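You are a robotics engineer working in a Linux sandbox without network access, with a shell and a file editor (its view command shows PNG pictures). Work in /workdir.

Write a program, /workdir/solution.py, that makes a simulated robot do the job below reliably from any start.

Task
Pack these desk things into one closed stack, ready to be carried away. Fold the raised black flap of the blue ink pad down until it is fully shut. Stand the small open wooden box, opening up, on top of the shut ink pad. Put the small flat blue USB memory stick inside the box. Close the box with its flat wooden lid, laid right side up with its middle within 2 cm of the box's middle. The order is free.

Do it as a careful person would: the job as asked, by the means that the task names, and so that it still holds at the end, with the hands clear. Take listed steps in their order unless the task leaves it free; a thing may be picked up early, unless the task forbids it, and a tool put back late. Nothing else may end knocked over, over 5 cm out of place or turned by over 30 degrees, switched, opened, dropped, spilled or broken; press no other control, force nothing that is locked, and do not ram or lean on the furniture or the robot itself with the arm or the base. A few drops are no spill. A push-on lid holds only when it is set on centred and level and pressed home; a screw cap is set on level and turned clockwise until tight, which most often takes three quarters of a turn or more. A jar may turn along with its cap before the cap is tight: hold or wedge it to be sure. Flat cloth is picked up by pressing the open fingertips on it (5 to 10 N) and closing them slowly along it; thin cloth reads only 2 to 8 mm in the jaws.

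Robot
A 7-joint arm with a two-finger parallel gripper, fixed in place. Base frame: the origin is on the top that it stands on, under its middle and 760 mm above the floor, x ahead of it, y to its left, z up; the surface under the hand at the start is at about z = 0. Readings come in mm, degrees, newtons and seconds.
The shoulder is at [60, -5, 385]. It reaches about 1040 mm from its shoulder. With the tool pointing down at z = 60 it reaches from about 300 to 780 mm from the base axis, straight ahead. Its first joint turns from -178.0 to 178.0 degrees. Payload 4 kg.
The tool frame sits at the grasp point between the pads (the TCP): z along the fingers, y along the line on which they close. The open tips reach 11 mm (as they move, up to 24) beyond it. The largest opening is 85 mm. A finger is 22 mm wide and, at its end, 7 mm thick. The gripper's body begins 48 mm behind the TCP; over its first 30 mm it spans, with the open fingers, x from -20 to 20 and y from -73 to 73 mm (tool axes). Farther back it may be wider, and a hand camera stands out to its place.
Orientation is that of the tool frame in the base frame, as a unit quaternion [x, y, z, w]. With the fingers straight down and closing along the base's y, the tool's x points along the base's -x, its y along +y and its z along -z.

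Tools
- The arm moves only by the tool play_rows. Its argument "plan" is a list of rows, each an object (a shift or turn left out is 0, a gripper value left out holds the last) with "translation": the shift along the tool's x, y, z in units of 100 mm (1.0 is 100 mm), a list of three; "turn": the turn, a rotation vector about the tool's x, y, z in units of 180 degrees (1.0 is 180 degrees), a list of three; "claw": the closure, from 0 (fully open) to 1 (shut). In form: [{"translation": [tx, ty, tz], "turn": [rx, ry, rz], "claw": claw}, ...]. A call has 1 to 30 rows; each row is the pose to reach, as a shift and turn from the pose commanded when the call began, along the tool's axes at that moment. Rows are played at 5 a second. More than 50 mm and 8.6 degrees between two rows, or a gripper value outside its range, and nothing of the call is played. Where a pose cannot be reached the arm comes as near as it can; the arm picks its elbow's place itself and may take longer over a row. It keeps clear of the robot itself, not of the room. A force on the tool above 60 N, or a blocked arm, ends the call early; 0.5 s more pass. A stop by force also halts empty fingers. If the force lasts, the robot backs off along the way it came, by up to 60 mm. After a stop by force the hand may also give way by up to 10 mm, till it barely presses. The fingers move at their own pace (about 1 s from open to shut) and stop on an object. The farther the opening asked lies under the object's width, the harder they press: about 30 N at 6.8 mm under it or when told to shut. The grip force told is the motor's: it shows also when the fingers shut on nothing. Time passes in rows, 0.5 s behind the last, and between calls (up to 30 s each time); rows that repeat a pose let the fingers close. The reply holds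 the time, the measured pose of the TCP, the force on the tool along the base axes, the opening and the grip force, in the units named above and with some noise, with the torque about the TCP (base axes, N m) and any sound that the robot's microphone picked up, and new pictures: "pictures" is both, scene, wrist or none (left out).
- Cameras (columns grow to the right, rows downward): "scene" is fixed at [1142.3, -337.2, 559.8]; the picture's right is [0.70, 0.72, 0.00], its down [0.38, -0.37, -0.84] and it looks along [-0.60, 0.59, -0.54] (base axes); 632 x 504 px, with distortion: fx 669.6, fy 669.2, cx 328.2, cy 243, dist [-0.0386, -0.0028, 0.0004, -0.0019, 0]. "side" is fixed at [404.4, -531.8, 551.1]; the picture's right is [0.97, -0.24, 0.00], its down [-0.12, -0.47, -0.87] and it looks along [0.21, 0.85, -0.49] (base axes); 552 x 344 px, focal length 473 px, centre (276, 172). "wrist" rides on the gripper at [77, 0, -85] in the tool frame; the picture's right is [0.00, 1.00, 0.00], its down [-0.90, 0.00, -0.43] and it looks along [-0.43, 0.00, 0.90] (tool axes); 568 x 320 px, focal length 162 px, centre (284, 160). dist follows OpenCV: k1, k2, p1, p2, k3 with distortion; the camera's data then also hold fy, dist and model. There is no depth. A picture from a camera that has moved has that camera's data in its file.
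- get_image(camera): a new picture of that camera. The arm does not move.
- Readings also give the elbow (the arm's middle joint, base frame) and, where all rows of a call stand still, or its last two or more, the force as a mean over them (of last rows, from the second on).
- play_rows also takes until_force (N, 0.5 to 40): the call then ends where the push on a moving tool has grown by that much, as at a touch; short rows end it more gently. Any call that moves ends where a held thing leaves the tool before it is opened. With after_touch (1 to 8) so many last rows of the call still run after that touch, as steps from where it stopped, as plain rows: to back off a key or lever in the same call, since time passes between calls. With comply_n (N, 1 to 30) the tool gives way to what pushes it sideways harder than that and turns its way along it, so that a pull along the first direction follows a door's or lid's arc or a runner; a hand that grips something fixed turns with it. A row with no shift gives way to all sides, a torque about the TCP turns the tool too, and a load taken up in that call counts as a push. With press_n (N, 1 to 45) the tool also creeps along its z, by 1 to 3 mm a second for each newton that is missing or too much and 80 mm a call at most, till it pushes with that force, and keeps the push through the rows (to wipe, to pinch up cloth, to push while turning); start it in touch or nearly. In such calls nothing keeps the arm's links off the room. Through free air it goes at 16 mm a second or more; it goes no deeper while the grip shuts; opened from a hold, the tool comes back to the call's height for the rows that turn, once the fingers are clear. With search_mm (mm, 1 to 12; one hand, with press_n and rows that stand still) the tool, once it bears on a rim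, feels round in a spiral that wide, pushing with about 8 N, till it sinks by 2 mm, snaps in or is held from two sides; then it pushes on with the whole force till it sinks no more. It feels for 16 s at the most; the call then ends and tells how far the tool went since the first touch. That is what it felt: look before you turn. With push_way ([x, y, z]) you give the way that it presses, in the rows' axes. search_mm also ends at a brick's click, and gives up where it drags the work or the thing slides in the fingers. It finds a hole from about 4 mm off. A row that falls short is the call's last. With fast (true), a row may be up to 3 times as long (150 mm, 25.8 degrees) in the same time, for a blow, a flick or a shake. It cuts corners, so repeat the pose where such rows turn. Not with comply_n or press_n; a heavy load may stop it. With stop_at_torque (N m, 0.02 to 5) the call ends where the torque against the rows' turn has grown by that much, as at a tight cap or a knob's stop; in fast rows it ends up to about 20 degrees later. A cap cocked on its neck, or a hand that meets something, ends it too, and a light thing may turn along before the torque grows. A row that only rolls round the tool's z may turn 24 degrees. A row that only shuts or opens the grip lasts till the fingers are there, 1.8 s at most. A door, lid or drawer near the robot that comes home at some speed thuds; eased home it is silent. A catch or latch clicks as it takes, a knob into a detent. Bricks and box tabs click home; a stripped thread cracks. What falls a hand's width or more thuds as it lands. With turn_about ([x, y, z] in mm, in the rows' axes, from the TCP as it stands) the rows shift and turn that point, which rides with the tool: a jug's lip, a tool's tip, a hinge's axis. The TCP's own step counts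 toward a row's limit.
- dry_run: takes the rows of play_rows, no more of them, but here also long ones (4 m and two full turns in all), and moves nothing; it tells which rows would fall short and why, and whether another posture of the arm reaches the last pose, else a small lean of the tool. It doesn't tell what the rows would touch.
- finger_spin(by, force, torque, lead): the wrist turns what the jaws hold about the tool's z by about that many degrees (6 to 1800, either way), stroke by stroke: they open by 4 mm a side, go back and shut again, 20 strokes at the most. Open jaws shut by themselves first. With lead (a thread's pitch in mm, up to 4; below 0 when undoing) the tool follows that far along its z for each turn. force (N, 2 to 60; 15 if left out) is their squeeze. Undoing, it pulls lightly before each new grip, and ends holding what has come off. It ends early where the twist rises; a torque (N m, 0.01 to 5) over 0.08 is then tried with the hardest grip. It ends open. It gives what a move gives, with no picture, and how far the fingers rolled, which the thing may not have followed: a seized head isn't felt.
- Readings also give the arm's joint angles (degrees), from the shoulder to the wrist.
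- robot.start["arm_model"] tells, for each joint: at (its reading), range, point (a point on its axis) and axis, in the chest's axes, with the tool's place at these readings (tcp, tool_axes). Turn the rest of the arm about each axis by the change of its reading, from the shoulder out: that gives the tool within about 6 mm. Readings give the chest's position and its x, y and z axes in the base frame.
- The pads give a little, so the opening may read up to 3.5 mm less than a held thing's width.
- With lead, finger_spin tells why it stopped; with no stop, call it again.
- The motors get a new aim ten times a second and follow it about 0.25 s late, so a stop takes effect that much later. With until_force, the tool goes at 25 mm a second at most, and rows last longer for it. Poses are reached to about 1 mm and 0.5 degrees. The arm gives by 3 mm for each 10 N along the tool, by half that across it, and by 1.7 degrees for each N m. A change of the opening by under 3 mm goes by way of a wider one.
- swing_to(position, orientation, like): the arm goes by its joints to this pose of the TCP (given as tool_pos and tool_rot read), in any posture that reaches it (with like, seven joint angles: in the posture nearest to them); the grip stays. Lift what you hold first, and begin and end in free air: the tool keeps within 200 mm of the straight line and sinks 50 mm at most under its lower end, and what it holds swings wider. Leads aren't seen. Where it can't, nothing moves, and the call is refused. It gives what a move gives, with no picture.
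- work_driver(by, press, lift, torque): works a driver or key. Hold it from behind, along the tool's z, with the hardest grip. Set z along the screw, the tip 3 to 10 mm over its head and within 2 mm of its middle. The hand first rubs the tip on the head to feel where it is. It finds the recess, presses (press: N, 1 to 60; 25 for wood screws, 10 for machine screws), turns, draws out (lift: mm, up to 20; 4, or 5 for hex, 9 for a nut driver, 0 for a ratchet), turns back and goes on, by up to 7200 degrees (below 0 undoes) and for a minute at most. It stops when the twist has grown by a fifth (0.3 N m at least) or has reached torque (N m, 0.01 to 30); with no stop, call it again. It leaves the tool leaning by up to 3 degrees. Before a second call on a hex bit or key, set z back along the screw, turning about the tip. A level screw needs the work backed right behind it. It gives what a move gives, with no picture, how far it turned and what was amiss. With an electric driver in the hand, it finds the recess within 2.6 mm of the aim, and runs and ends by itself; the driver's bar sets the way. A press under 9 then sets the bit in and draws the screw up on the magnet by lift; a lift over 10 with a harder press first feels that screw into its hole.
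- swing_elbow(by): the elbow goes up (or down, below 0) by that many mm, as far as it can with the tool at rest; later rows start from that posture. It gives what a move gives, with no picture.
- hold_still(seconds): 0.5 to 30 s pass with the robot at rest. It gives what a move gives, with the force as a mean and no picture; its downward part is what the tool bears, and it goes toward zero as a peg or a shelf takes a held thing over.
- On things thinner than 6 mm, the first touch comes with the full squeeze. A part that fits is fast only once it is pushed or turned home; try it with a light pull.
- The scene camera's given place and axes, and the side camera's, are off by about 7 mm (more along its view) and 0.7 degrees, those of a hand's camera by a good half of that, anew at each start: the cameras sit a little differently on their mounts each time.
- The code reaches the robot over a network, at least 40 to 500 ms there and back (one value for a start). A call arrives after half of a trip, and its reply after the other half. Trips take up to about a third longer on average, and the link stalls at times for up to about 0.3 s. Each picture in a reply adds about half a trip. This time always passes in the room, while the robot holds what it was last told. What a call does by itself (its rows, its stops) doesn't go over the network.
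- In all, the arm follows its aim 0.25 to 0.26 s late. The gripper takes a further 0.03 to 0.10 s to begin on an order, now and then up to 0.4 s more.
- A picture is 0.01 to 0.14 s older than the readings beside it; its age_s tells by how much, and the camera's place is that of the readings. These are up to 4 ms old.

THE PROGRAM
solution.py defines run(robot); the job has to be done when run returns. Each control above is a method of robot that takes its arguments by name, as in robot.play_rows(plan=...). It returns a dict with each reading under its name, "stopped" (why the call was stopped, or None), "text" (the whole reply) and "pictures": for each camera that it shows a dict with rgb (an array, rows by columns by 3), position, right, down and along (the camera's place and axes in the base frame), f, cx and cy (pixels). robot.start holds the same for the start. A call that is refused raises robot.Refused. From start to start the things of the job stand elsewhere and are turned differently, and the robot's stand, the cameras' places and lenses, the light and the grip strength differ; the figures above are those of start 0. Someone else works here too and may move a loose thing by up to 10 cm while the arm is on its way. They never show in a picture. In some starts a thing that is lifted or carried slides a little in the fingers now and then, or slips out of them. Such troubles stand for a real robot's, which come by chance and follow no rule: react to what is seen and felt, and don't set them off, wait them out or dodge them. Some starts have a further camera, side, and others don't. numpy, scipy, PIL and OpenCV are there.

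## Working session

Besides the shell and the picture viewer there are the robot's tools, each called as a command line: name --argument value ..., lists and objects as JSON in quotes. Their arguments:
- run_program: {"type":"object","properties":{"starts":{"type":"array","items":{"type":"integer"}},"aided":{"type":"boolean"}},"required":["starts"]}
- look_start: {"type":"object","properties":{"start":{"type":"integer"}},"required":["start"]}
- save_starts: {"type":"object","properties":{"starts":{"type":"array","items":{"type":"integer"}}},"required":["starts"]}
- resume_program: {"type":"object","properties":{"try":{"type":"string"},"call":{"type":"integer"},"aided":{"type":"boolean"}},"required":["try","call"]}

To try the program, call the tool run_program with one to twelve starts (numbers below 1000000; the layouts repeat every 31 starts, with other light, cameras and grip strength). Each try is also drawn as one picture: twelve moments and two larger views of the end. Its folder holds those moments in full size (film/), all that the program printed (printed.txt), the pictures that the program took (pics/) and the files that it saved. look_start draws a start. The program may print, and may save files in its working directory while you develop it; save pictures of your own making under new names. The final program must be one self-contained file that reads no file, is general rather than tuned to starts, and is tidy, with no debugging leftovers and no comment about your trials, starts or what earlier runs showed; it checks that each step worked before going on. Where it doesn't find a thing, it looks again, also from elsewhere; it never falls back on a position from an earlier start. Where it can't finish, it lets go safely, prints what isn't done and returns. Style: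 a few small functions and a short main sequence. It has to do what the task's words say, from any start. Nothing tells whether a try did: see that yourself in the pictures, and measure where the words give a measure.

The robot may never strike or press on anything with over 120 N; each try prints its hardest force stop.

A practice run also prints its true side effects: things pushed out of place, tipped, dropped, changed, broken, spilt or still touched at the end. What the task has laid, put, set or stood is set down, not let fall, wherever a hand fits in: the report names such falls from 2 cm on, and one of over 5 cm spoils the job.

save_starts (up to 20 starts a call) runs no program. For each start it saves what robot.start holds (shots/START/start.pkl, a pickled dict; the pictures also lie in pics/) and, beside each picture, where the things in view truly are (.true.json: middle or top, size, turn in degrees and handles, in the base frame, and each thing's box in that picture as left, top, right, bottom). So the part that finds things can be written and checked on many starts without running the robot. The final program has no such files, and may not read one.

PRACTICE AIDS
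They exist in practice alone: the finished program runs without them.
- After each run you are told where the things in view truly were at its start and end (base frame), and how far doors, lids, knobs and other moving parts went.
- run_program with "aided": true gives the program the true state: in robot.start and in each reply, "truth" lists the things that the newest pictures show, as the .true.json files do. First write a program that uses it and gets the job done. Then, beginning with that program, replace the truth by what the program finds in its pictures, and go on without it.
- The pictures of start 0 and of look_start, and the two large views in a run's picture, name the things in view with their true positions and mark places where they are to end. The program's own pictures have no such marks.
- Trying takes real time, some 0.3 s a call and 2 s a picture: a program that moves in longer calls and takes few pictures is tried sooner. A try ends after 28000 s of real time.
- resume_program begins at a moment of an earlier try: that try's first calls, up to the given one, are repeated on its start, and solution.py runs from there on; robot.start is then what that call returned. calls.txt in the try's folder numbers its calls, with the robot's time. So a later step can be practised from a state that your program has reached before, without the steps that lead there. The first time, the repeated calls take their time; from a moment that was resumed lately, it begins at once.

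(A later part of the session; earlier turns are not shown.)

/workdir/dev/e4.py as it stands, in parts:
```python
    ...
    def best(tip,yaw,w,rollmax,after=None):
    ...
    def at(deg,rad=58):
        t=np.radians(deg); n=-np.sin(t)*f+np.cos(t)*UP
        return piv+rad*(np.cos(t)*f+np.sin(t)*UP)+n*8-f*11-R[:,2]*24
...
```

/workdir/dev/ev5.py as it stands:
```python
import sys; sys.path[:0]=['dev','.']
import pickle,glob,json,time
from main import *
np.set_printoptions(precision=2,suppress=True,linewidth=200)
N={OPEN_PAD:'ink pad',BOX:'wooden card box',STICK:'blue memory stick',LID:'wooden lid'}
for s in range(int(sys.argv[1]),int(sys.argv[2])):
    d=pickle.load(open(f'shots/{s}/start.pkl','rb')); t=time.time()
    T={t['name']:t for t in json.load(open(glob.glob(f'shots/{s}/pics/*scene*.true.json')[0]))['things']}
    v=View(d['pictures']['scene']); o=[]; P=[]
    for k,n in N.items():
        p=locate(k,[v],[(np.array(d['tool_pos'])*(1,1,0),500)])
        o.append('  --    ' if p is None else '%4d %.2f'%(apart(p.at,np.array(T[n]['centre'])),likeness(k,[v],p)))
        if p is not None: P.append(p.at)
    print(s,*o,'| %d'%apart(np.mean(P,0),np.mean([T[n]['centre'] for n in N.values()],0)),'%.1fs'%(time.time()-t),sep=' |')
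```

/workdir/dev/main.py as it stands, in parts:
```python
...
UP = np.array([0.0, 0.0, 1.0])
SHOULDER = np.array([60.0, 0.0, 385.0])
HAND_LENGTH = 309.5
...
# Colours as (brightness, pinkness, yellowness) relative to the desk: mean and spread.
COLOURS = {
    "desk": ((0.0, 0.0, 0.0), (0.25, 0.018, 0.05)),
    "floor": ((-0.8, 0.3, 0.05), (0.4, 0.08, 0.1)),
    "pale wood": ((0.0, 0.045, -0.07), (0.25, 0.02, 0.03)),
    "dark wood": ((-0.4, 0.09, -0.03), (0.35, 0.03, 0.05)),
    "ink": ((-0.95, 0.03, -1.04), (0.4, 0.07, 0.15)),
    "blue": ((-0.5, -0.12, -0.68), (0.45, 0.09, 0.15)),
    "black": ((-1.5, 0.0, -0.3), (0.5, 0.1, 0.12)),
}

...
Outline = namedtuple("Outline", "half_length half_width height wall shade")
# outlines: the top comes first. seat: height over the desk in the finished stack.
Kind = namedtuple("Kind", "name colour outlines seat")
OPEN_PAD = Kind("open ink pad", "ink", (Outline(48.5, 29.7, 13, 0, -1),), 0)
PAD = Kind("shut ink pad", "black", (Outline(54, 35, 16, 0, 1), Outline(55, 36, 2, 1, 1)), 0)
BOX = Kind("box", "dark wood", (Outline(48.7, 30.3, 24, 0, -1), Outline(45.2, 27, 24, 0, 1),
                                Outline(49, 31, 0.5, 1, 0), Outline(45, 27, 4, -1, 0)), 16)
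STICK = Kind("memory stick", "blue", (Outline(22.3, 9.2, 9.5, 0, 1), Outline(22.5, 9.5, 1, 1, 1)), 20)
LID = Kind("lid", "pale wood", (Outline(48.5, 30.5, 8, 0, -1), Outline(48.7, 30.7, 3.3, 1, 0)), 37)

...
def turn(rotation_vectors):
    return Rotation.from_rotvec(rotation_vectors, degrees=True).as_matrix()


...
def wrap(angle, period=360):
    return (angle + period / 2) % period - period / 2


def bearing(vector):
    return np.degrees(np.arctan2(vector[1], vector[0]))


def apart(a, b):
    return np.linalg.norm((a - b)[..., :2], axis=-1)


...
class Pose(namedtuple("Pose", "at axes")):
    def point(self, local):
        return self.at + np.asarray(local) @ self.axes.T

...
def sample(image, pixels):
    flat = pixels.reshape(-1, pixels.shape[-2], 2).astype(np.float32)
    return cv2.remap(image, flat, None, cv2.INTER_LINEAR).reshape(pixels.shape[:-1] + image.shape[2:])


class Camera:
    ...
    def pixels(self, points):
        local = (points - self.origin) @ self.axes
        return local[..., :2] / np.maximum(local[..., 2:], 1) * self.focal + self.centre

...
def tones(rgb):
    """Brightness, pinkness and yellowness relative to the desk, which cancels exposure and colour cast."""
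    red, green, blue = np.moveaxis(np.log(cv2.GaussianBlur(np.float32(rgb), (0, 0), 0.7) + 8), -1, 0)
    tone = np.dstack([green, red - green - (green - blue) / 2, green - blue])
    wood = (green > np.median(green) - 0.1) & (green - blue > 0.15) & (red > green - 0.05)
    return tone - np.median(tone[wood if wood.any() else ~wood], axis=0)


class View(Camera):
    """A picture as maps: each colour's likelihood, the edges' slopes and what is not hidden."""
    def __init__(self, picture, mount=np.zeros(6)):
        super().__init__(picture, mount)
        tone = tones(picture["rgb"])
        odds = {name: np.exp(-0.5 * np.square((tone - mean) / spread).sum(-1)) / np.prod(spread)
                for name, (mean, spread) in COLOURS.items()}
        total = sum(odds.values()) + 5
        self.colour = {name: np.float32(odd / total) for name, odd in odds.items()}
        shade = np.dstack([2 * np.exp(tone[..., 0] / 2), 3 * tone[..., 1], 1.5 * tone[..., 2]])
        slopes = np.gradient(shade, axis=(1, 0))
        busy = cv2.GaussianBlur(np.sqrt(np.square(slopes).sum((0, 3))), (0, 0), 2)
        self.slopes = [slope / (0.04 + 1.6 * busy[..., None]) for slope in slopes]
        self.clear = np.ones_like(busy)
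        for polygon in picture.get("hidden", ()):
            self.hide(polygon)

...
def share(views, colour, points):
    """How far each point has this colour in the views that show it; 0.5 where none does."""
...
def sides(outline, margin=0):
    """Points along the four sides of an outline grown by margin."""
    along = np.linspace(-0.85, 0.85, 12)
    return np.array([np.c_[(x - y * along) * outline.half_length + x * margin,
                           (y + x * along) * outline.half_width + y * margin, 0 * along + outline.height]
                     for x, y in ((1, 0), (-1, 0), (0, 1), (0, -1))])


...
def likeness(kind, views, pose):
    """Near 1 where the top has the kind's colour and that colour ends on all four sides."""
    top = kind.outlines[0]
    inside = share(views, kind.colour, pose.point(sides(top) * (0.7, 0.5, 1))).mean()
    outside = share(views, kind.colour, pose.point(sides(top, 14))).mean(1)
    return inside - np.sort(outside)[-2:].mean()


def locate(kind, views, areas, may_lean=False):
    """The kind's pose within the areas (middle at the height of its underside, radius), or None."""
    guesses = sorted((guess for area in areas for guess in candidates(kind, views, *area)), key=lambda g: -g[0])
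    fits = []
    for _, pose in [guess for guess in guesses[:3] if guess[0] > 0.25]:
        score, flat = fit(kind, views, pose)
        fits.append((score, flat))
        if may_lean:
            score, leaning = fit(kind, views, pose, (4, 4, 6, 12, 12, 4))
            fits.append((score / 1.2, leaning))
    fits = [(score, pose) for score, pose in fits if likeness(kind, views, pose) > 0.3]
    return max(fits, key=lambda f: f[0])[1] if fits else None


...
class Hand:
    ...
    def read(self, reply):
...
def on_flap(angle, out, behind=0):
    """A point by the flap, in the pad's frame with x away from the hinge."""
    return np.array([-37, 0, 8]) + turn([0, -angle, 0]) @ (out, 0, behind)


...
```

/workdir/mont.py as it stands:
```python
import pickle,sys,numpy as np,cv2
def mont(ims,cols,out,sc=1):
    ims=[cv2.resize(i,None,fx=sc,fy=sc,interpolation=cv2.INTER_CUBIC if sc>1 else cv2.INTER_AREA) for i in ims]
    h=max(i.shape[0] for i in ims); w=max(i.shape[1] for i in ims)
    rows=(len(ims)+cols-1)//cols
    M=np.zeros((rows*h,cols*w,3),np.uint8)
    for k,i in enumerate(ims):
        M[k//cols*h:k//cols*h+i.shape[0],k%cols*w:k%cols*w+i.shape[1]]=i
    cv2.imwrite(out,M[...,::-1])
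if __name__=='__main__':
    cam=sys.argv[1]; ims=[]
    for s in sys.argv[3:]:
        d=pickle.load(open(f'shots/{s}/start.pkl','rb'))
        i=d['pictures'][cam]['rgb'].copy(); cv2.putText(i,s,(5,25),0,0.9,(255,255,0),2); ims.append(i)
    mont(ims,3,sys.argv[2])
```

View /workdir/v/a.png

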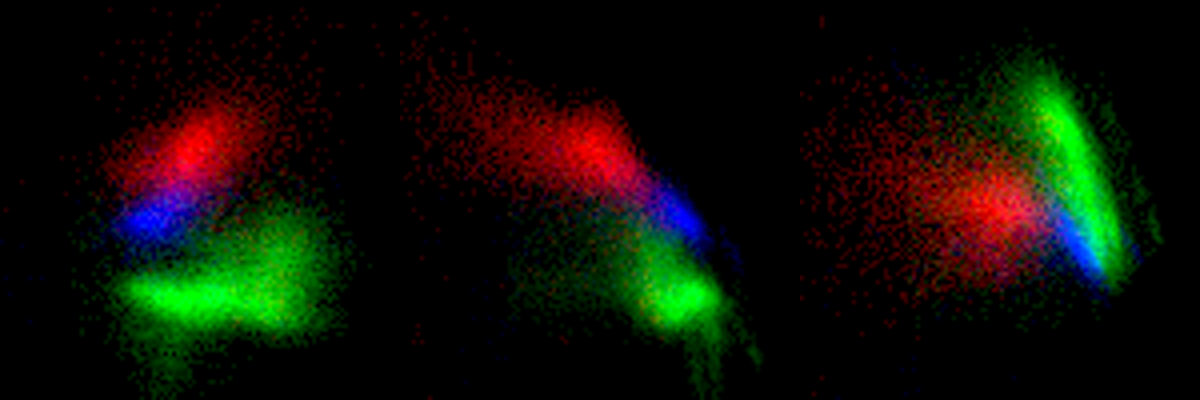

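```bash
cd /workdir && python - <<'E'
s=open('dev/main.py').read()
s=s.replace("red - green - (green - blue) / 2","red - green - 0.7 * (green - blue)")
a=s.index('COLOURS = {'); b=s.index('}',a)
s=s[:a]+'''COLOURS = {
    "desk": ((-0.05, 0.0, 0.0), (0.25, 0.018, 0.06)),
    "floor": ((-0.8, 0.3, 0.05), (0.4, 0.07, 0.1)),
    "pale wood": ((-0.05, 0.068, -0.07), (0.22, 0.018, 0.035)),
    "dark wood": ((-0.5, 0.11, -0.03), (0.3, 0.022, 0.045)),
    "ink": ((-1.0, 0.24, -1.04), (0.4, 0.07, 0.13)),
    "blue": ((-0.5, 0.05, -0.68), (0.45, 0.08, 0.14)),
    "black": ((-1.3, 0.02, -0.31), (0.5, 0.07, 0.08)),
'''+s[b:]
s=s.replace('''    inside = share(views, kind.colour, pose.point(sides(top) * (0.7, 0.5, 1))).mean()
    outside = share(views, kind.colour, pose.point(sides(top, 14))).mean(1)
''','''    inside = share(views, kind.colour, pose.point(sides(top) * (0.7, 0.5, 1))).mean()
    outside = share(views, kind.colour, pose.point(sides(top, 8 + 0.6 * top.height) * (1, 1, 0.5))).mean(1)
''')
s=s.replace("if likeness(kind, views, pose) > 0.3]","if likeness(kind, views, pose) > kind.likeness]")
s=s.replace('"name colour outlines seat"','"name colour likeness outlines seat"').replace('"ink", (O','"ink", 0.5, (O').replace('"black", (O','"black", 0.55, (O').replace('"dark wood", (O','"dark wood", 0.4, (O').replace('"blue", (O','"blue", 0.58, (O').replace('"pale wood", (O','"pale wood", 0.4, (O')
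s=s.replace("                                Outline(49, 31, 0.5","                                     Outline(49, 31, 0.5")
s=s.replace("# outlines: the top comes first.","# likeness: the least that counts as found. outlines: the top comes first.\n#")
s=s.replace("3 * tone[..., 1], 1.5 * tone[..., 2]])","3 * tone[..., 1], 1.3 * tone[..., 2]])")
open('dev/main.py','w').write(s)
E
sed -i '/import matplotlib/d' dev/colfit.py; python dev/colfit.py; python dev/ev5.py 0 20 > /tmp/o1 & python dev/ev5.py 20 40 > /tmp/o2; wait; cat /tmp/o1 /tmp/o2 | cut -d'|' -f1-7
```

```text
desk 33665 [ 0.005 -0.     0.004] [0.145 0.019 0.056] corr [-0.183 -0.548 -0.255]
floor 47 [-0.675  0.232  0.022] [0.198 0.029 0.058] corr [-0.78  -0.328 -0.169]
pale wood 8094 [ 0.008  0.071 -0.069] [0.119 0.012 0.024] corr [-0.213 -0.239 -0.101]
dark wood 7958 [-0.466  0.109 -0.03 ] [0.254 0.017 0.037] corr [-0.444 -0.188 -0.058]
ink 4899 [-0.99   0.242 -1.035] [0.08  0.022 0.037] corr [ 0.224 -0.084 -0.178]
blue 3637 [-0.442  0.054 -0.67 ] [0.172 0.055 0.074] corr [0.6   0.697 0.843]
black 1051 [-1.037  0.016 -0.321] [0.292 0.018 0.03 ] corr [ 0.266  0.152 -0.267]
0 |  15 0.89 |  13 0.86 |   9 0.83 |  11 0.85 || 12 
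1 |  24 0.89 |  32 0.90 |  30 0.85 |  23 0.71 || 27 
2 |   3 0.79 |   6 0.84 |   6 0.80 |   4 0.85 || 4 
3 |  14 0.89 |  16 0.87 |  16 0.83 |  15 0.84 || 15 
4 |   4 0.89 |   5 0.81 |   9 0.88 |   5 0.86 || 6 
5 |   2 0.89 |   4 0.82 |   4 0.88 |   0 0.88 || 2 
6 |  39 0.89 |  52 0.70 |  55 0.88 |  34 0.67 || 45 
7 |  10 0.89 |  12 0.77 |  11 0.88 |  10 0.66 || 10 
8 |   4 0.89 |   7 0.81 |   5 0.75 |   5 0.73 || 5 
9 |  --     |  15 0.89 |  --     |  --     || 81 
10 |  17 0.61 |  --     |  14 0.85 |  19 0.83 || 76 
11 |  --     |   0 0.87 |   2 0.86 |   3 0.80 || 44 
12 |  21 0.89 |  24 0.70 |  --     |  --     || 85 
13 |  15 0.89 |  15 0.86 |  15 0.80 |   8 0.78 || 13 
14 |   9 0.89 |  11 0.89 |   9 0.85 |   9 0.78 || 9 
15 |  13 0.89 |  14 0.81 |  16 0.89 |  13 0.85 || 14 
16 |  23 0.89 |  21 0.87 |  23 0.88 |  27 0.86 || 23 
17 |  11 0.89 |  16 0.59 |  20 0.88 |  15 0.61 || 15 
18 |  25 0.89 |  33 0.87 |  31 0.85 |  16 0.66 || 26 
19 |  14 0.89 |  13 0.87 |  17 0.86 |  12 0.67 || 14 
20 |  82 0.89 |  74 0.83 |  64 0.86 |  77 0.82 || 74 
21 |  21 0.89 |  26 0.74 |  24 0.86 |   3 0.86 || 18 
22 |  46 0.89 |  56 0.81 |  48 0.83 |  37 0.64 || 46 
23 |  31 0.89 |  24 0.72 |  28 0.87 |  31 0.83 || 28 
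24 |  10 0.89 |   8 0.80 |   9 0.81 |   8 0.49 || 9 
25 |   6 0.89 |   2 0.89 |   3 0.84 |   2 0.64 || 2 
26 |  33 0.52 |  39 0.85 |  37 0.78 |  31 0.74 || 35 
27 |  14 0.89 |  16 0.86 |  12 0.86 |  16 0.84 || 14 
28 |   5 0.89 |   2 0.87 |   7 0.88 |   6 0.89 || 4 
29 |   4 0.60 |   1 0.82 |   4 0.81 |   1 0.89 || 2 
30 |  15 0.89 |  24 0.75 |  28 0.88 |  14 0.47 || 19 
31 |   9 0.89 |   6 0.87 |   1 0.86 |   9 0.85 || 6 
32 |  43 0.89 |  50 0.88 |  40 0.81 |  26 0.76 || 39 
33 |  24 0.69 |  29 0.79 |  30 0.78 |  23 0.81 || 27 
34 |  13 0.89 |  13 0.86 |  10 0.83 |  13 0.83 || 12 
35 |   4 0.89 |   2 0.87 |   3 0.88 |   5 0.79 || 2 
36 |   3 0.89 |   4 0.79 |   3 0.78 |   2 0.78 || 2 
37 |  26 0.75 |  21 0.84 |  21 0.88 |  25 0.73 || 23 
38 |  20 0.89 |  14 0.67 |  19 0.86 |  26 0.61 || 19 
39 |   2 0.89 |  --     |   2 0.89 |   2 0.86 || 53 
```

```bash
cd /workdir && cat dev/main.py dev/hook.py > solution.py && cat > dev/rd.py <<'E'
import sys; sys.path[:0]=['dev','.']
import pickle,glob,json,time,os
from main import *
from mont import mont
np.set_printoptions(precision=1,suppress=True,linewidth=200)
KINDS={k.name:k for k in (OPEN_PAD,PAD,BOX,STICK,LID)}
NAME={OPEN_PAD:'ink pad',PAD:'ink pad',BOX:'wooden card box',STICK:'blue memory stick',LID:'wooden lid'}
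HZ={'ink pad':6.5,'wooden card box':12,'blue memory stick':5,'wooden lid':4}
def load(d): return pickle.load(open(d+'/log.pkl','rb'))
def true(kind,T):
    t=T[NAME[kind]]; at=np.array(t['centre'],float); at[2]-=HZ[t['name']]; R=turn(UP*(t['yaw']+90*(kind is STICK)))
    if kind is STICK: at=at-6*R[:,0]
    return Pose(at,R),t['tilt']
def P(x): return None if x is None else Pose(x[1],x[2])
def err(kind,pose,T):
    tp,tilt=true(kind,T)
    return np.r_[(pose.at-tp.at)@tp.axes,wrap(bearing(pose.axes[:,0])-bearing(tp.axes[:,0]),180),pose.tilt(),tilt]
def lamp(log,s):
    lay=s%31; best=1e9,0
    if lay in (2,26): return best
    cab=lay in (1,6,12,18,20,21,22,23,30); dx=200 if lay in (0,8,9,10) else -200 if lay==29 else 0
    f=lambda p: np.array([1100-p[0],(450 if lay in(18,23) else 400)-p[1],p[2]-40.]) if cab else np.array(p,float)+(dx,-50*(lay==0),0)
    S=[(f((788,413,456))*(1-t)+f((790,378,337))*t,27+41*t) for t in np.linspace(0,1,9)]
    for e in log:
        if e[0]!='call': continue
        r=e[3]; h=Pose(np.array(r['tool_pos']),Rotation.from_quat(r['tool_rot']).as_matrix()); W=h.point(-HAND_LENGTH*UP); E=np.array(r['elbow'])
        pts=[(a+(b-a)*t,48,n) for a,b,n in((SHOULDER,E,'upper'),(E,W,'fore'),(W,h.point(-60*UP),'hand')) for t in np.linspace(0,1,25)]+[(h.point((70,0,-168)),28,'module')]
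        for p,rad,n in pts:
            for c,cr in S:
                d=np.hypot(max(0,apart(p,c)-cr),p[2]-c[2])-rad
                if d<best[0]: best=round(d),n,r['time_s']
    return best
def story(d,full=True):
    D=load(d); L=D['log']; out=[]; t=0
    for e in L:
        if e[0]=='call':
            t=e[3]['time_s']
            if e[3]['heard']: out.append('HEARD(%s)'%str(e[3]['heard'])[:12])
            if e[3]['stopped'] and 'asked' not in e[3]['stopped']: out.append('STOP(%s)'%e[3]['stopped'][:30])
        if e[0]=='in' and e[1] in('pick_up','drag','fold_flap','take_aim','put_down'): out.append('\n  %d %s'%(t,e[1]))
        if e[0]=='raise': out.append('RAISE '+e[2])
        if e[0]=='out':
            n,a,r=e[1],e[2],e[4]
            if n=='locate':
                k=KINDS[a[0]]; i=a[1][-1][1]; T=D['pics'][i]['truth']
                if len(a[1])>2 or D['pics'][i]['cam']=='scene': out.append(k.name[:4]+('?' if r is None else '%d'%np.hypot(*err(k,P(r),T)[:2]) if T else '+')); continue
                out.append('%s#%d%s'%(k.name[-5:],i,'-' if r is None else err(k,P(r),T).round(1).tolist() if T else P(r).at.round(1).tolist()+[round(P(r).tilt())]))
            if n=='calibrate': out.append('cal%s %.1f'%(r[0].round(1).tolist(),r[1]))
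            if n=='fold_flap': out.append('felt %.1f'%r)
            if n=='flap_shows': out.append('f%.2f'%r)
            if n=='next_to_move': out.append('=> %s'%r)
            if n in('pick_up','take_aim') and r is None: out.append('NONE')
    print(d,'cpu %d'%D['cpu'],'lamp',lamp(L,int(d.split('start')[1].split('_')[0])),*out)
if __name__=='__main__':
    for d in sys.argv[1:]: story(d)
E
```

```text
(no output)
```

run_program --starts '[7,6]' --aided true

```text
start 7: the program ran to its end; ended at 186 s after 119 calls; force stops 0; side effects: none; picture: runs/010_start7/film.png
truly, at the start (base frame, mm): ink pad lid middle [586.0, 254.0, 41.0], turned to 110.1 degrees (shut 0.0, open 180.0); wooden card box middle [640.0, 300.0, 12.0], turned 0.0 degrees; ink pad middle [597.0, 200.0, 7.0], turned 11.0 degrees; blue memory stick middle [620.0, 92.0, 5.0], turned 0.0 degrees; wooden lid middle [487.0, 34.0, 4.0], turned 0.0 degrees; spray bottle trigger middle [405.0, 537.0, 180.0], turned to -0.0 degrees (shut 0.0, open 20.0); lid middle [470.0, 580.0, 210.0], turned 0.0 degrees; battery pack middle [310.0, 400.0, 28.0], turned 0.0 degrees; spray bottle middle [375.0, 545.0, 112.0], turned 165.0 degrees; water bottle middle [470.0, 580.0, 107.0], turned 0.0 degrees; battery pack middle [300.0, 470.0, 28.0], turned 10.0 degrees; microfibre cloth middle [577.0, 469.0, 3.0]; battery charger middle [220.0, 450.0, 17.0], turned 0.0 degrees; desk mains plug middle [580.0, 688.0, 170.0], turned 0.0 degrees; keyboard middle [130.0, 235.0, 13.0], turned 1.0 degrees; orange memory stick middle [120.0, 358.0, 5.0], turned 20.0 degrees
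truly, at the end (base frame, mm): ink pad lid middle [586.0, 254.0, 41.0], turned to 110.1 degrees (shut 0.0, open 180.0); wooden card box middle [640.0, 300.0, 12.0], turned 0.0 degrees; ink pad middle [597.0, 200.0, 7.0], turned 11.0 degrees; blue memory stick middle [620.0, 92.0, 5.0], turned 0.0 degrees; wooden lid middle [487.0, 34.0, 4.0], turned 0.0 degrees; microfibre cloth middle [577.0, 469.0, 3.0]; battery pack middle [310.0, 400.0, 28.0], turned 0.0 degrees; water bottle middle [470.0, 580.0, 107.0], turned 0.0 degrees; spray bottle trigger middle [405.0, 537.0, 180.0], turned to -0.0 degrees (shut 0.0, open 20.0); sponge middle [860.0, 225.0, 16.0]; lid middle [470.0, 580.0, 210.0], turned 0.0 degrees; cordless desk lamp middle [790.0, 501.0, 228.0], turned 0.0 degrees; spray bottle middle [375.0, 545.0, 112.0], turned 165.0 degrees; battery pack middle [300.0, 470.0, 28.0], turned 10.0 degrees; desk mains cord middle [617.0, 637.0, 13.0]; desk mains plug middle [580.0, 688.0, 170.0], turned 0.0 degrees
truly, parts that move: ink pad lid turns from 0 (shut) to 180 (open) degrees: 110.1 at the start, 110.1 to 110.1 on the way, 110.1 at the end; spray bottle trigger turns from 0 (shut) to 20 (open) degrees: -0 at the start, -0 to -0 on the way, -0 at the end
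Trying again: the flap is not where it was
Trying again: the flap is not where it was
Trying again: the flap is not where it was
Trying again: the flap is not where it was
Trying again: the flap is not where it was
Not finished: the flap does not shut

start 6: the program ran to its end; ended at 112 s after 76 calls; force stops 0; side effects: none; picture: runs/010_start6/film.png
truly, at the start (base frame, mm): ink pad lid middle [646.0, 232.0, 1.0], turned to 110.1 degrees (shut 0.0, open 180.0); wooden card box middle [483.0, 151.0, -28.0], turned -149.0 degrees; ink pad middle [669.0, 182.0, -33.0], turned 24.0 degrees; blue memory stick middle [480.0, 308.0, -35.0], turned 180.0 degrees; wooden lid middle [707.0, 283.0, -36.0], turned 180.0 degrees; cordless desk lamp middle [310.0, -101.0, 188.0], turned 180.0 degrees; lid middle [630.0, -180.0, 170.0], turned 180.0 degrees; microfibre cloth middle [523.0, -69.0, -37.0]; spray bottle trigger middle [695.0, -137.0, 140.0], turned to -0.0 degrees (shut 0.0, open 20.0); sponge middle [240.0, 175.0, -24.0]; desk mains plug middle [520.0, -288.0, 130.0], turned 180.0 degrees; water bottle middle [630.0, -180.0, 67.0], turned 180.0 degrees; desk lamp switch middle [263.0, -173.0, -18.0], slid to -0.0 (shut 0.0, open 2.0)
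truly, at the end (base frame, mm): ink pad lid middle [670.0, 182.0, -26.0], turned to -0.0 degrees (shut 0.0, open 180.0); wooden card box middle [483.0, 151.0, -28.0], turned -149.0 degrees; ink pad middle [670.0, 182.0, -33.0], turned 24.0 degrees; blue memory stick middle [480.0, 308.0, -35.0], turned 180.0 degrees; wooden lid middle [707.0, 283.0, -36.0], turned 180.0 degrees; microfibre cloth middle [523.0, -69.0, -37.0]; sponge middle [240.0, 175.0, -24.0]; cordless desk lamp middle [310.0, -101.0, 188.0], turned 180.0 degrees; battery pack middle [790.0, 0.0, -12.0], turned 180.0 degrees; water bottle middle [630.0, -180.0, 67.0], turned 180.0 degrees; spray bottle trigger middle [695.0, -137.0, 140.0], turned to -0.0 degrees (shut 0.0, open 20.0); lid middle [630.0, -180.0, 170.0], turned 180.0 degrees; desk lamp switch middle [263.0, -173.0, -18.0], slid to -0.0 (shut 0.0, open 2.0); desk mains cord middle [483.0, -237.0, -27.0]; spray bottle middle [725.0, -145.0, 72.0], turned -15.0 degrees; battery pack middle [800.0, -70.0, -12.0], turned -170.0 degrees
truly, parts that move: ink pad lid turns from 0 (shut) to 180 (open) degrees: 110.1 at the start, -0 to 110.1 on the way, -0 at the end; spray bottle trigger turns from 0 (shut) to 20 (open) degrees: -0 at the start, -0 to -0 on the way, -0 at the end; desk lamp switch slides from 0 (shut) to 2 (open) mm: -0 at the start, -0 to -0 on the way, -0 at the end
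e, pixels).reshape(*pixels.shape[:2], 2, -1, 3).mean(3) for slope in view.slopes)
    ^^^^^^
  File "solution.py", line 269, in <genexpr>
    dx, dy = (sample(slope, pixels).reshape(*pixels.shape[:2], 2, -1, 3).mean(3) for slope in view.slopes)
              ~~~~~~^^^^^^^^^^^^^^^
  File "solution.py", line 116, in sample
    return cv2.remap(image, flat, None, cv2.INTER_LINEAR).reshape(pixels.shape[:-1] + image.shape[2:])
           ~~~~~~~~~^^^^^^^^^^^^^^^^^^^^^^^^^^^^^^^^^^^^^
cv2.error: OpenCV(4.12.0) /io/opencv/modules/imgproc/src/imgwarp.cpp:1713: error: (-215:Assertion failed) dst.cols < SHRT_MAX && dst.rows < SHRT_MAX && src.cols < SHRT_MAX && src.rows < SHRT_MAX in function 'remap'
```

```bash
cd /workdir && python dev/rd.py runs/010_start7 runs/010_start6 | cut -c1-900 && python - <<'E'
import sys; sys.path[:0]=['dev','.']
from rd import *
ims=[]
for d in ('runs/010_start7','runs/010_start6'):
    D=load(d); fs=[e for e in D['log'] if e[:2]==('out','flap_shows')][2]
    i=fs[2][0][0][1]; pic=D['pics'][i]['pic']; v=View(pic,fs[2][0][0][2]); front=P(fs[2][1])
    im=pic['rgb'].copy(); pts=np.array([[on_flap(110, out) + (0, y, 0) for y in range(-45, 46, 10)] for out in range(25, 66, 10)])
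    for u in v.pixels(front.point(pts)).reshape(-1,2): cv2.circle(im,tuple(np.int32(u)),1,(255,0,0))
    ims+=[im,np.uint8(np.dstack([v.colour['black'],v.colour['desk'],v.clear*.4])*255),D['pics'][i-1]['pic']['rgb']]
    print(np.median(sample(tones(pic['rgb']),v.pixels(front.point(pts))),1).round(2).tolist())
mont(ims,3,'v/a.png')
E
```

```text
runs/010_start7 cpu 19 lamp (98, 'module', 125.1) open11 box12 memo10 lid10 cal[0.3, -1.8, 0.8, -0.5, 0.0, -0.2] 0.8 open1 box0 memo0 lid0 k pad#6[1.2, 0.4, 0.3, 0.2, 0.0, 0.0] k pad#8[1.7, 0.4, 0.3, 0.2, 0.0, 0.0] f0.03 f0.95 
  67 fold_flap f0.38 RAISE Mishap('the flap is not where it was') k pad#11[1.4, 0.5, 0.3, 0.4, 0.0, 0.0] f0.03 f0.95 
  95 fold_flap f0.37 RAISE Mishap('the flap is not where it was') k pad#14[1.4, 0.5, 0.3, -0.0, 0.0, 0.0] f0.03 f0.95 
  121 fold_flap f0.37 RAISE Mishap('the flap is not where it was') k pad#17[1.4, 0.6, 0.3, -0.0, 0.0, 0.0] f0.03 f0.95 
  147 fold_flap f0.37 RAISE Mishap('the flap is not where it was') k pad#20[1.0, 0.6, 0.3, 0.1, 0.0, 0.0] f0.03 f0.95 
  172 fold_flap f0.35 RAISE Mishap('the flap is not where it was')
runs/010_start6 cpu 22 lamp (39, 'hand', 6.8) open39 box52 memo56 lid34 cal[1.8, -0.1, 0.2, -0.1, 0.2, 0.3] -40.1 open1 box0 memo1 lid0 k pad#6[-0.3, -1.4, -0.6, 0.6, 0.0, 0.0] k pad#8[-0.6, -1.8, -0.6, 0.8, 0.0, 0.0] f0.05 f0.52 
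  60 fold_flap f0.65 HEARD(thud) felt -24.7 k pad#11[-0.7, -0.8, -0.6, 0.1, 0.0, 0.0] cal[1.8, -0.2, 0.3, -0.1, 0.2, 0.3] -40.7 lid#13- box#13- => box 
  101 pick_up RAISE error("OpenCV(4.12.0) /io/opencv/modules/imgproc/src/imgwarp.cpp:1713: error: (-215:Assertion failed) dst.cols < SHRT_MAX && dst.rows < SHRT_MAX && src.cols < SHRT_MAX && src.rows < SHRT_MAX in function 'remap'\n") RAISE error("OpenCV(4.12.0) /io/opencv/modules/imgproc/src/imgwarp.cpp:1713: error: (-215:Assertion failed) dst.cols < SHRT_MAX && dst.rows < SHRT_MAX && src.cols < SHRT_MAX && src.rows < SHRT_MAX in function 'remap'\n")
[[-1.6299999952316284, 0.09000000357627869, -0.07000000029802322], [-1.7300000190734863, 0.03999999910593033, -0.0], [-1.7400000095367432, 0.05999999865889549, -0.009999999776482582], [-1.8700000047683716, 0.05999999865889549, -0.11999999731779099], [-0.9200000166893005, 0.019999999552965164, -0.28999999165534973]]
[[-2.369999885559082, 0.03999999910593033, -0.41999998688697815], [-2.2699999809265137, 0.11999999731779099, -0.44999998807907104], [-2.119999885559082, 0.10999999940395355, -0.41999998688697815], [-2.059999942779541, 0.09000000357627869, -0.4000000059604645], [-2.0399999618530273, 0.10999999940395355, -0.3199999928474426]]
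```

View /workdir/v/a.png

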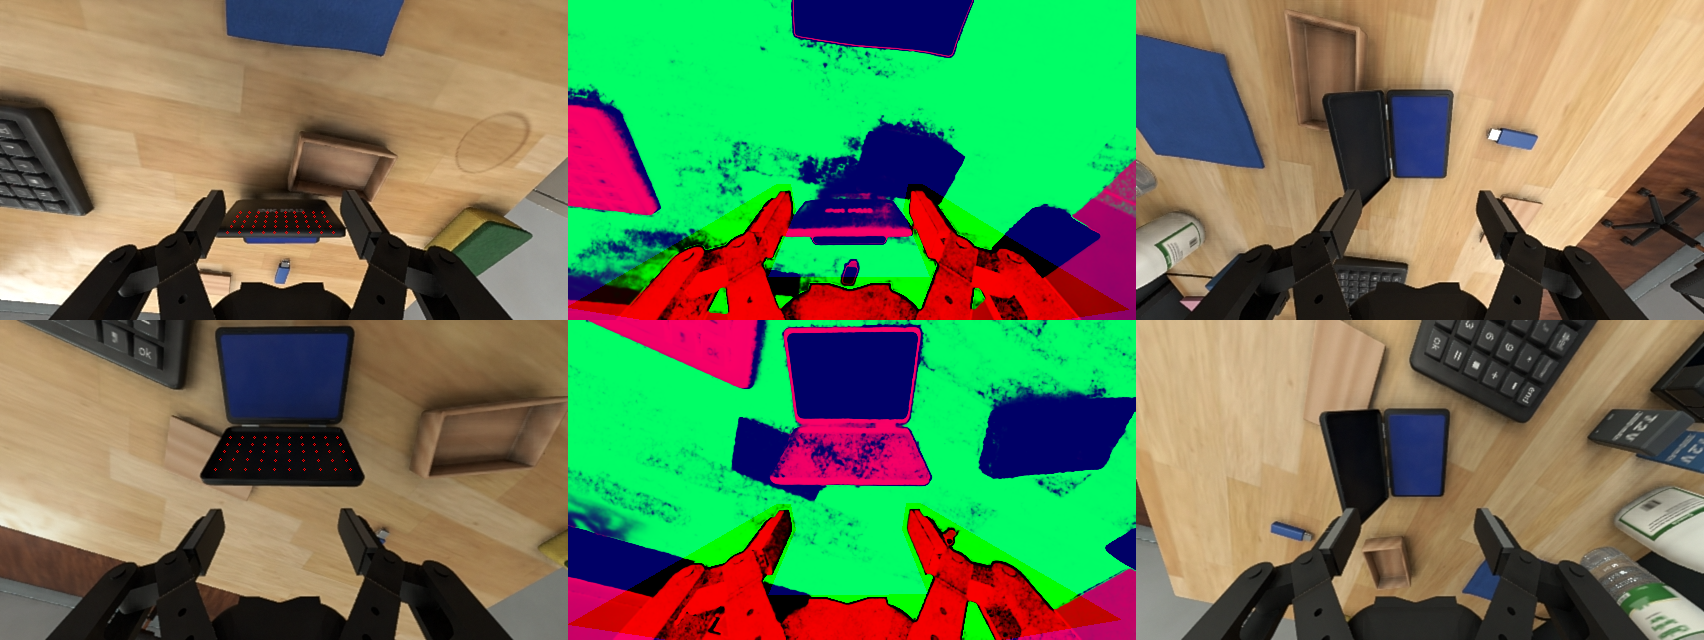

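```bash
cd /workdir && python - <<'E'
s=open('dev/main.py').read()
s=s.replace('"black": ((-1.3, 0.02, -0.31), (0.5, 0.07, 0.08))','"black": ((-1.6, 0.04, -0.27), (0.6, 0.07, 0.14))').replace("total = sum(odds.values()) + 5","total = sum(odds.values()) + 2")
s=s.replace("pixels.reshape(-1, pixels.shape[-2], 2)","pixels.reshape(len(pixels), -1, 2)")
open('dev/main.py','w').write(s)
E
cat dev/main.py dev/hook.py > solution.py
```

```text
(no output)
```

run_program --starts '[7,12]' --aided true

```text
start 7: the program ran to its end; ended at 343 s after 196 calls; force stops 0; side effects: none; picture: runs/011_start7/film.png
truly, at the start (base frame, mm): ink pad lid middle [586.0, 254.0, 41.0], turned to 110.1 degrees (shut 0.0, open 180.0); wooden card box middle [640.0, 300.0, 12.0], turned 0.0 degrees; ink pad middle [597.0, 200.0, 7.0], turned 11.0 degrees; blue memory stick middle [620.0, 92.0, 5.0], turned 0.0 degrees; wooden lid middle [487.0, 34.0, 4.0], turned 0.0 degrees; spray bottle trigger middle [405.0, 537.0, 180.0], turned to -0.0 degrees (shut 0.0, open 20.0); lid middle [470.0, 580.0, 210.0], turned 0.0 degrees; battery pack middle [310.0, 400.0, 28.0], turned 0.0 degrees; spray bottle middle [375.0, 545.0, 112.0], turned 165.0 degrees; water bottle middle [470.0, 580.0, 107.0], turned 0.0 degrees; battery pack middle [300.0, 470.0, 28.0], turned 10.0 degrees; microfibre cloth middle [577.0, 469.0, 3.0]; battery charger middle [220.0, 450.0, 17.0], turned 0.0 degrees; desk mains plug middle [580.0, 688.0, 170.0], turned 0.0 degrees; keyboard middle [130.0, 235.0, 13.0], turned 1.0 degrees; orange memory stick middle [120.0, 358.0, 5.0], turned 20.0 degrees
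truly, at the end (base frame, mm): ink pad lid middle [597.0, 200.0, 14.0], turned to -0.0 degrees (shut 0.0, open 180.0); wooden card box middle [599.0, 199.0, 28.0], turned 11.0 degrees; ink pad middle [597.0, 200.0, 7.0], turned 11.0 degrees; blue memory stick middle [601.0, 212.0, 25.0], turned -88.0 degrees; wooden lid middle [599.0, 199.0, 41.0], turned 11.0 degrees; microfibre cloth middle [577.0, 469.0, 3.0]; sponge middle [860.0, 225.0, 16.0]; battery pack middle [310.0, 400.0, 28.0], turned 0.0 degrees; spray bottle trigger middle [405.0, 537.0, 180.0], turned to -0.0 degrees (shut 0.0, open 20.0); water bottle middle [470.0, 580.0, 107.0], turned 0.0 degrees; battery pack middle [300.0, 470.0, 28.0], turned 10.0 degrees; cordless desk lamp middle [790.0, 501.0, 228.0], turned 0.0 degrees; spray bottle middle [375.0, 545.0, 112.0], turned 165.0 degrees; lid middle [470.0, 580.0, 210.0], turned 0.0 degrees
truly, parts that move: ink pad lid turns from 0 (shut) to 180 (open) degrees: 110.1 at the start, -0 to 110.1 on the way, -0 at the end; spray bottle trigger turns from 0 (shut) to 20 (open) degrees: -0 at the start, -0 to -0 on the way, -0 at the end
The stack is packed.

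start 12: the program ran to its end; ended at 792 s after 564 calls; force stops 0; side effects: none; picture: runs/011_start12/film.png
truly, at the start (base frame, mm): ink pad lid middle [624.0, 189.0, 1.0], turned to 110.1 degrees (shut 0.0, open 180.0); wooden card box middle [533.0, 133.0, -28.0], turned 89.0 degrees; ink pad middle [668.0, 157.0, -33.0], turned 54.0 degrees; blue memory stick middle [480.0, 308.0, -35.0], turned 180.0 degrees; wooden lid middle [600.0, 385.0, -36.0], turned 180.0 degrees; desk mains plug middle [520.0, -288.0, 130.0], turned 180.0 degrees; lid middle [630.0, -180.0, 170.0], turned 180.0 degrees; water bottle middle [630.0, -180.0, 67.0], turned 180.0 degrees; spray bottle trigger middle [695.0, -137.0, 140.0], turned to -0.0 degrees (shut 0.0, open 20.0); desk mains cord middle [483.0, -237.0, -27.0]; cordless desk lamp middle [310.0, -101.0, 188.0], turned 180.0 degrees; microfibre cloth middle [523.0, -69.0, -37.0]; spray bottle middle [725.0, -145.0, 72.0], turned -15.0 degrees; desk lamp switch middle [263.0, -173.0, -18.0], slid to -0.0 (shut 0.0, open 2.0); battery pack middle [800.0, -70.0, -12.0], turned -170.0 degrees; battery pack middle [790.0, 0.0, -12.0], turned 180.0 degrees
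truly, at the end (base frame, mm): ink pad lid middle [669.0, 157.0, -26.0], turned to -0.0 degrees (shut 0.0, open 180.0); wooden card box middle [670.0, 157.0, -12.0], turned 54.0 degrees; ink pad middle [669.0, 157.0, -33.0], turned 54.0 degrees; blue memory stick middle [662.0, 145.0, -15.0], turned 150.0 degrees; wooden lid middle [597.0, 371.0, -36.0], turned -179.0 degrees; battery pack middle [790.0, 0.0, -12.0], turned 180.0 degrees; battery pack middle [800.0, -70.0, -12.0], turned -170.0 degrees; microfibre cloth middle [523.0, -69.0, -37.0]; spray bottle trigger middle [695.0, -137.0, 140.0], turned to -0.0 degrees (shut 0.0, open 20.0); spray bottle middle [725.0, -145.0, 72.0], turned -15.0 degrees; battery charger middle [880.0, -50.0, -23.0], turned 180.0 degrees; keyboard middle [970.0, 165.0, -27.0], turned -179.0 degrees; water bottle middle [630.0, -180.0, 67.0], turned 180.0 degrees; lid middle [630.0, -180.0, 170.0], turned 180.0 degrees; sponge middle [240.0, 175.0, -24.0]; desk mains cord middle [483.0, -237.0, -27.0]
truly, parts that move: ink pad lid turns from 0 (shut) to 180 (open) degrees: 110.1 at the start, -0 to 110.1 on the way, -0 at the end; spray bottle trigger turns from 0 (shut) to 20 (open) degrees: -0 at the start, -0 to -0 on the way, -0 at the end; desk lamp switch slides from 0 (shut) to 2 (open) mm: -0 at the start, -0 to -0 on the way, -0 at the end
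Trying again: the thing slipped out of the fingers
Trying again: stopped in row 1: the held thing left the tool; the commanded pose is now the measured one
Trying again: the lid is not where it was
Trying again: the thing slipped out of the fingers
Not finished: too many tries
```

```bash
cd /workdir && python dev/rd.py runs/011_start* | cut -c1-700
```

```text
runs/011_start12 cpu 240 lamp (36, 'upper', 210.3) open21 box24 memo? lid? cal[-2.4, 3.3, 3.7, 0.2, -0.2, 0.1] -39.9 open1 box1 memo0 lid1 k pad#6[0.9, -0.9, -0.4, 0.7, 0.0, 0.0] k pad#8[0.7, -1.1, -0.4, 0.6, 0.0, 0.0] f0.17 f0.86 
  57 fold_flap f0.90 felt -24.4 k pad#11[0.6, 0.2, -0.4, -0.3, 0.0, 0.0] cal[-2.3, 3.2, 3.7, 0.2, -0.2, 0.1] -40.4 lid#13- box#13- => box 
  98 pick_up box#15[1.0, -0.1, -0.4, 0.3, 0.0, 0.0] 
  120 take_aim k pad#17[0.3, 0.2, -0.9, -0.0, 0.0, 0.0] 
  123 put_down lid#19- box#19[1.6, 0.5, -0.4, -0.6, 0.0, 0.0] stick#19- => memory stick 
  137 pick_up stick#21[-0.5, 0.2, -0.4, 0.1, 0.0, 90.0] 
  163 take_aim box#23[1.0, 0.0, -0.4, -0.3, 0.0, 0.0] 
  166 put_down lid#25- box#25[1.0, 0.8, -0.4, -0.3, 0.0, 0.0] => box 
  181 pick_up box#27[0.9, 1.0, -0.4, -0.3, 0.0, 0.0] 
  211 take_aim k pad#29[0.3, 0.4, -0.9, -0.2, 0.0, 0.0] 
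  213 put_down lid#31- box#31[1.0, 1.1, -0.4, 0.1, 0.0, 0.0] stick#31[-0.5, -0.1, -0.4, 0.2, 0.0, 90.0] => lid 
  227 pick_up lid#33[-0.3, -0.5, -0.4, 0.0, 0.0, 0.0] 
  260 take_aim RAISE Mishap('the thing slipped out of the fingers') STOP(stopped in row 1: the held thi) RAISE Mishap('stopped in row 1: the held thing left the tool; the commanded pose is now the measured one') lid#36- box#36[1.1, 1.2, -0.4, -0.2, 0.0, 0.0] stick#36[-0.5, -0.2, -0.4, -1.1, 0.0, 90.0] => lid 
  270 pick_up lid#38[-0.4, -0.5, -0.4, 0.4, 0.0, 0.0] lid#40[-0.4, -0.7, -0.4, 0.3, 0.0, 0.0] 
  304 take_aim box#42- NONE 
  310 put_down box#44[1.3, 1.3, -0.4, 0.1, 0.0, 0.0] lid#46- box#46[1.3, 1.1, -0.4, -0.1, 0.0, 0.0] stick#46[-0.6, -0.1, -0.4, 0.2, 0.0, 90.0] => lid 
  343 pick_up lid#48[0.9, -0.5, -0.4, 0.3, 0.0, 0.0] 
  376 take_aim box#50- NONE 
  382 put_down box#52[1.6, 1.2, -0.4, -0.0, 0.0, 0.0] lid#54- box#54[1.3, 1.1, -0.4, -0.1, 0.0, 0.0] stick#54[-0.6, -0.0, -0.4, -0.2, 0.0, 90.0] => lid 
  413 pick_up lid#56[0.3, -0.7, -0.4, 0.3, 0.0, 0.0] 
  443 take_aim box#58- NONE 
  450 put_down box#60[1.1, 1.2, -0.4, -0.2, 0.0, 0.0] lid#62- box#62[1.2, 1.0, -0.4, -0.1, 0.0, 0.0] stick#62[-0.6, 0.1, -0.4, 0.2, 0.0, 90.0] => lid 
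  483 pick_up lid#64[0.0, -1.0, -0.4, 0.4, 0.0, 0.0] 
  512 take_aim box#66- NONE 
  517 put_down box#68[1.3, 1.1, -0.4, 0.2, 0.0, 0.0] lid#70- box#70[1.0, 1.1, -0.4, -0.2, 0.0, 0.0] stick#70[-0.5, -0.0, -0.4, -0.0, 0.0, 90.0] => lid 
  550 pick_up lid#72[-0.2, -0.7, -0.4, -0.4, 0.0, 0.0] RAISE Mishap('the lid is not where it was') lid#75- box#75[1.1, 1.1, -0.4, -0.2, 0.0, 0.0] stick#75[-0.6, 0.1, -0.4, -0.5, 0.0, 90.0] => lid 
  581 pick_up lid#77[-0.5, -0.7, -0.4, -0.4, 0.0, 0.0] 
  605 take_aim box#79- NONE 
  612 put_down box#81[1.5, 0.9, -0.4, 0.1, 0.0, 0.0] lid#83- box#83[1.2, 1.2, -0.4, -0.1, 0.0, 0.0] stick#83[-0.7, -0.2, -0.4, 0.0, 0.0, 90.0] => lid 
  643 pick_up lid#85[0.8, -0.5, -0.4, 0.5, 0.0, 0.0] 
  668 take_aim STOP(stopped in row 3: the held thi) RAISE Mishap('the thing slipped out of the fingers') lid#88- box#88[1.1, 1.0, -0.4, -0.1, 0.0, 0.0] stick#88[-0.6, -0.2, -0.4, -0.4, 0.0, 90.0] => lid 
  676 pick_up lid#90[0.2, -0.7, -0.4, 0.6, 0.0, 0.0] 
  701 take_aim box#92- NONE 
  707 put_down box#94[1.2, 1.1, -0.4, -0.1, 0.0, 0.0] lid#96- box#96[1.2, 1.1, -0.4, -0.1, 0.0, 0.0] stick#96[-0.5, 0.0, -0.4, 0.2, 0.0, 90.0] => lid 
  738 pick_up lid#98[-0.1, -0.7, -0.4, 0.3, 0.0, 0.0] 
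  764 take_aim box#100- NONE 
  770 put_down box#102[1.0, 1.1, -0.4, 0.1, 0.0, 0.0]
runs/011_start7 cpu 83 lamp (66, 'module', 141.8) open11 box12 memo10 lid10 cal[0.2, -2.2, 1.1, -0.5, 0.1, -0.3] -0.8 open2 box0 memo1 lid1 k pad#6[1.6, 0.4, -1.3, 0.2, 0.0, 0.0] k pad#8[1.2, 0.4, -1.3, 0.1, 0.0, 0.0] f0.03 f0.96 
  71 fold_flap f0.88 HEARD(thud) felt 15.8 k pad#11[2.0, -0.2, -1.3, 0.3, 0.0, 0.0] cal[0.1, -2.0, 1.1, -0.5, 0.1, -0.3] -0.2 lid#13- box#13- => box 
  118 pick_up box#15[0.9, -0.2, -0.2, -0.2, 0.0, 0.0] 
  152 take_aim k pad#17[2.1, 0.8, -0.7, 0.2, 0.0, 0.0] 
  155 put_down lid#19- box#19[0.9, 0.2, -0.2, -0.3, 0.0, 0.0] stick#19- => memory stick 
  172 pick_up stick#21[0.7, -0.7, -0.2, -0.6, 0.0, 90.0] 
  209 take_aim box#23[0.8, -0.2, -0.2, -0.4, 0.0, 0.0] 
  215 put_down lid#25- box#25[1.1, -0.3, -0.2, -0.4, 0.0, 0.0] => box 
  234 pick_up box#27[1.3, -0.3, -0.2, -0.5, 0.0, 0.0] 
  267 take_aim k pad#29[1.6, -0.6, -0.7, 0.5, 0.0, 0.0] 
  269 put_down lid#31- box#31[0.9, -0.1, -0.2, -0.3, 0.0, 0.0] stick#31[1.2, -0.2, -0.2, 0.4, 0.0, 90.0] => lid 
  289 pick_up lid#33[0.2, -0.7, -0.2, 0.2, 0.0, 0.0] 
  321 take_aim box#35[0.9, -0.1, -0.2, -0.8, 0.0, 0.0] 
  324 put_down lid#37[0.5, -0.5, -0.2, 0.4, 0.0, 0.0] => None
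```

```bash
cd /workdir && python - <<'E'
import sys; sys.path[:0]=['dev','.']
from rd import *
ims=[]
for d,ids in (('runs/011_start7',(22,23,25)),('runs/011_start12',(23,25,31,42,73,50))):
    D=load(d)
    for i in ids:
        p=D['pics'][i]; T=p['truth']; ims.append(p['pic']['rgb']); print(i,[(T[n]['centre'],T[n]['yaw']) for n in ('wooden card box','blue memory stick')])
mont(ims,3,'v/a.png')
D=load('runs/011_start7')
for e in D['log']:
    if e[0]=='call' and 208<e[3]['time_s']<228: r=e[3]; print(e[1],e[2] if e[1]!='swing_to' else '',r['time_s'],r['tool_pos'],r['opening'],r['wrist_force'],(r['stopped'] or '')[:30])
E
```

```text
22 [([597.0, 199.0, 28.0], 12.0), ([620.0, 92.0, 5.0], 0.0)]
23 [([597.0, 199.0, 28.0], 12.0), ([575.0, 104.0, 51.0], -79.0)]
25 [([601.0, 184.0, 28.0], 16.0), ([602.0, 197.0, 25.0], -83.0)]
23 [([669.0, 156.0, -12.0], 55.0), ([567.0, 172.0, 13.0], 143.0)]
25 [([675.0, 157.0, -12.0], 64.0), ([670.0, 144.0, -15.0], 160.0)]
31 [([670.0, 157.0, -12.0], 54.0), ([662.0, 145.0, -15.0], 150.0)]
42 [([670.0, 157.0, -12.0], 54.0), ([662.0, 145.0, -15.0], 150.0)]
73 [([670.0, 157.0, -12.0], 54.0), ([662.0, 145.0, -15.0], 150.0)]
50 [([670.0, 157.0, -12.0], 54.0), ([662.0, 145.0, -15.0], 150.0)]
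play_rows {} 209.0 [620.1, 86.5, 74.6] 18.8 [0.2, -0.3, -0.3] 
play_rows {} 211.0 [594.1, 93.8, 75.2] 18.8 [-0.5, 0.0, 0.1] 
play_rows {} 212.9 [569.2, 103.1, 72.3] 18.8 [-0.4, 0.4, 0.2] 
swing_to  214.5 [569.6, 102.4, 72.3] 18.8 [-0.6, -0.8, -0.8] 
play_rows {} 215.7 [570.4, 102.7, 73.6] 18.8 [0.3, 0.2, 0.3] 
play_rows {} 218.9 [596.7, 198.0, 73.5] 18.8 [-1.7, 0.2, -0.2] 
play_rows {} 220.0 [595.6, 199.3, 74.8] 18.8 [0.8, 0.1, -0.5] 
play_rows {'until_force': 3} 221.9 [595.6, 198.9, 53.0] 18.8 [0.4, 0.3, -0.7] 
play_rows {'until_force': 3} 223.9 [596.9, 199.3, 47.1] 18.8 [-0.6, -0.1, 0.1] stopped in row 6: the force on
play_rows {} 225.2 [597.0, 198.6, 47.2] 26.6 [0.2, -0.1, 0.1] 
play_rows {} 226.9 [597.1, 198.2, 109.9] 26.6 [-0.3, -0.2, -1.2] 
```

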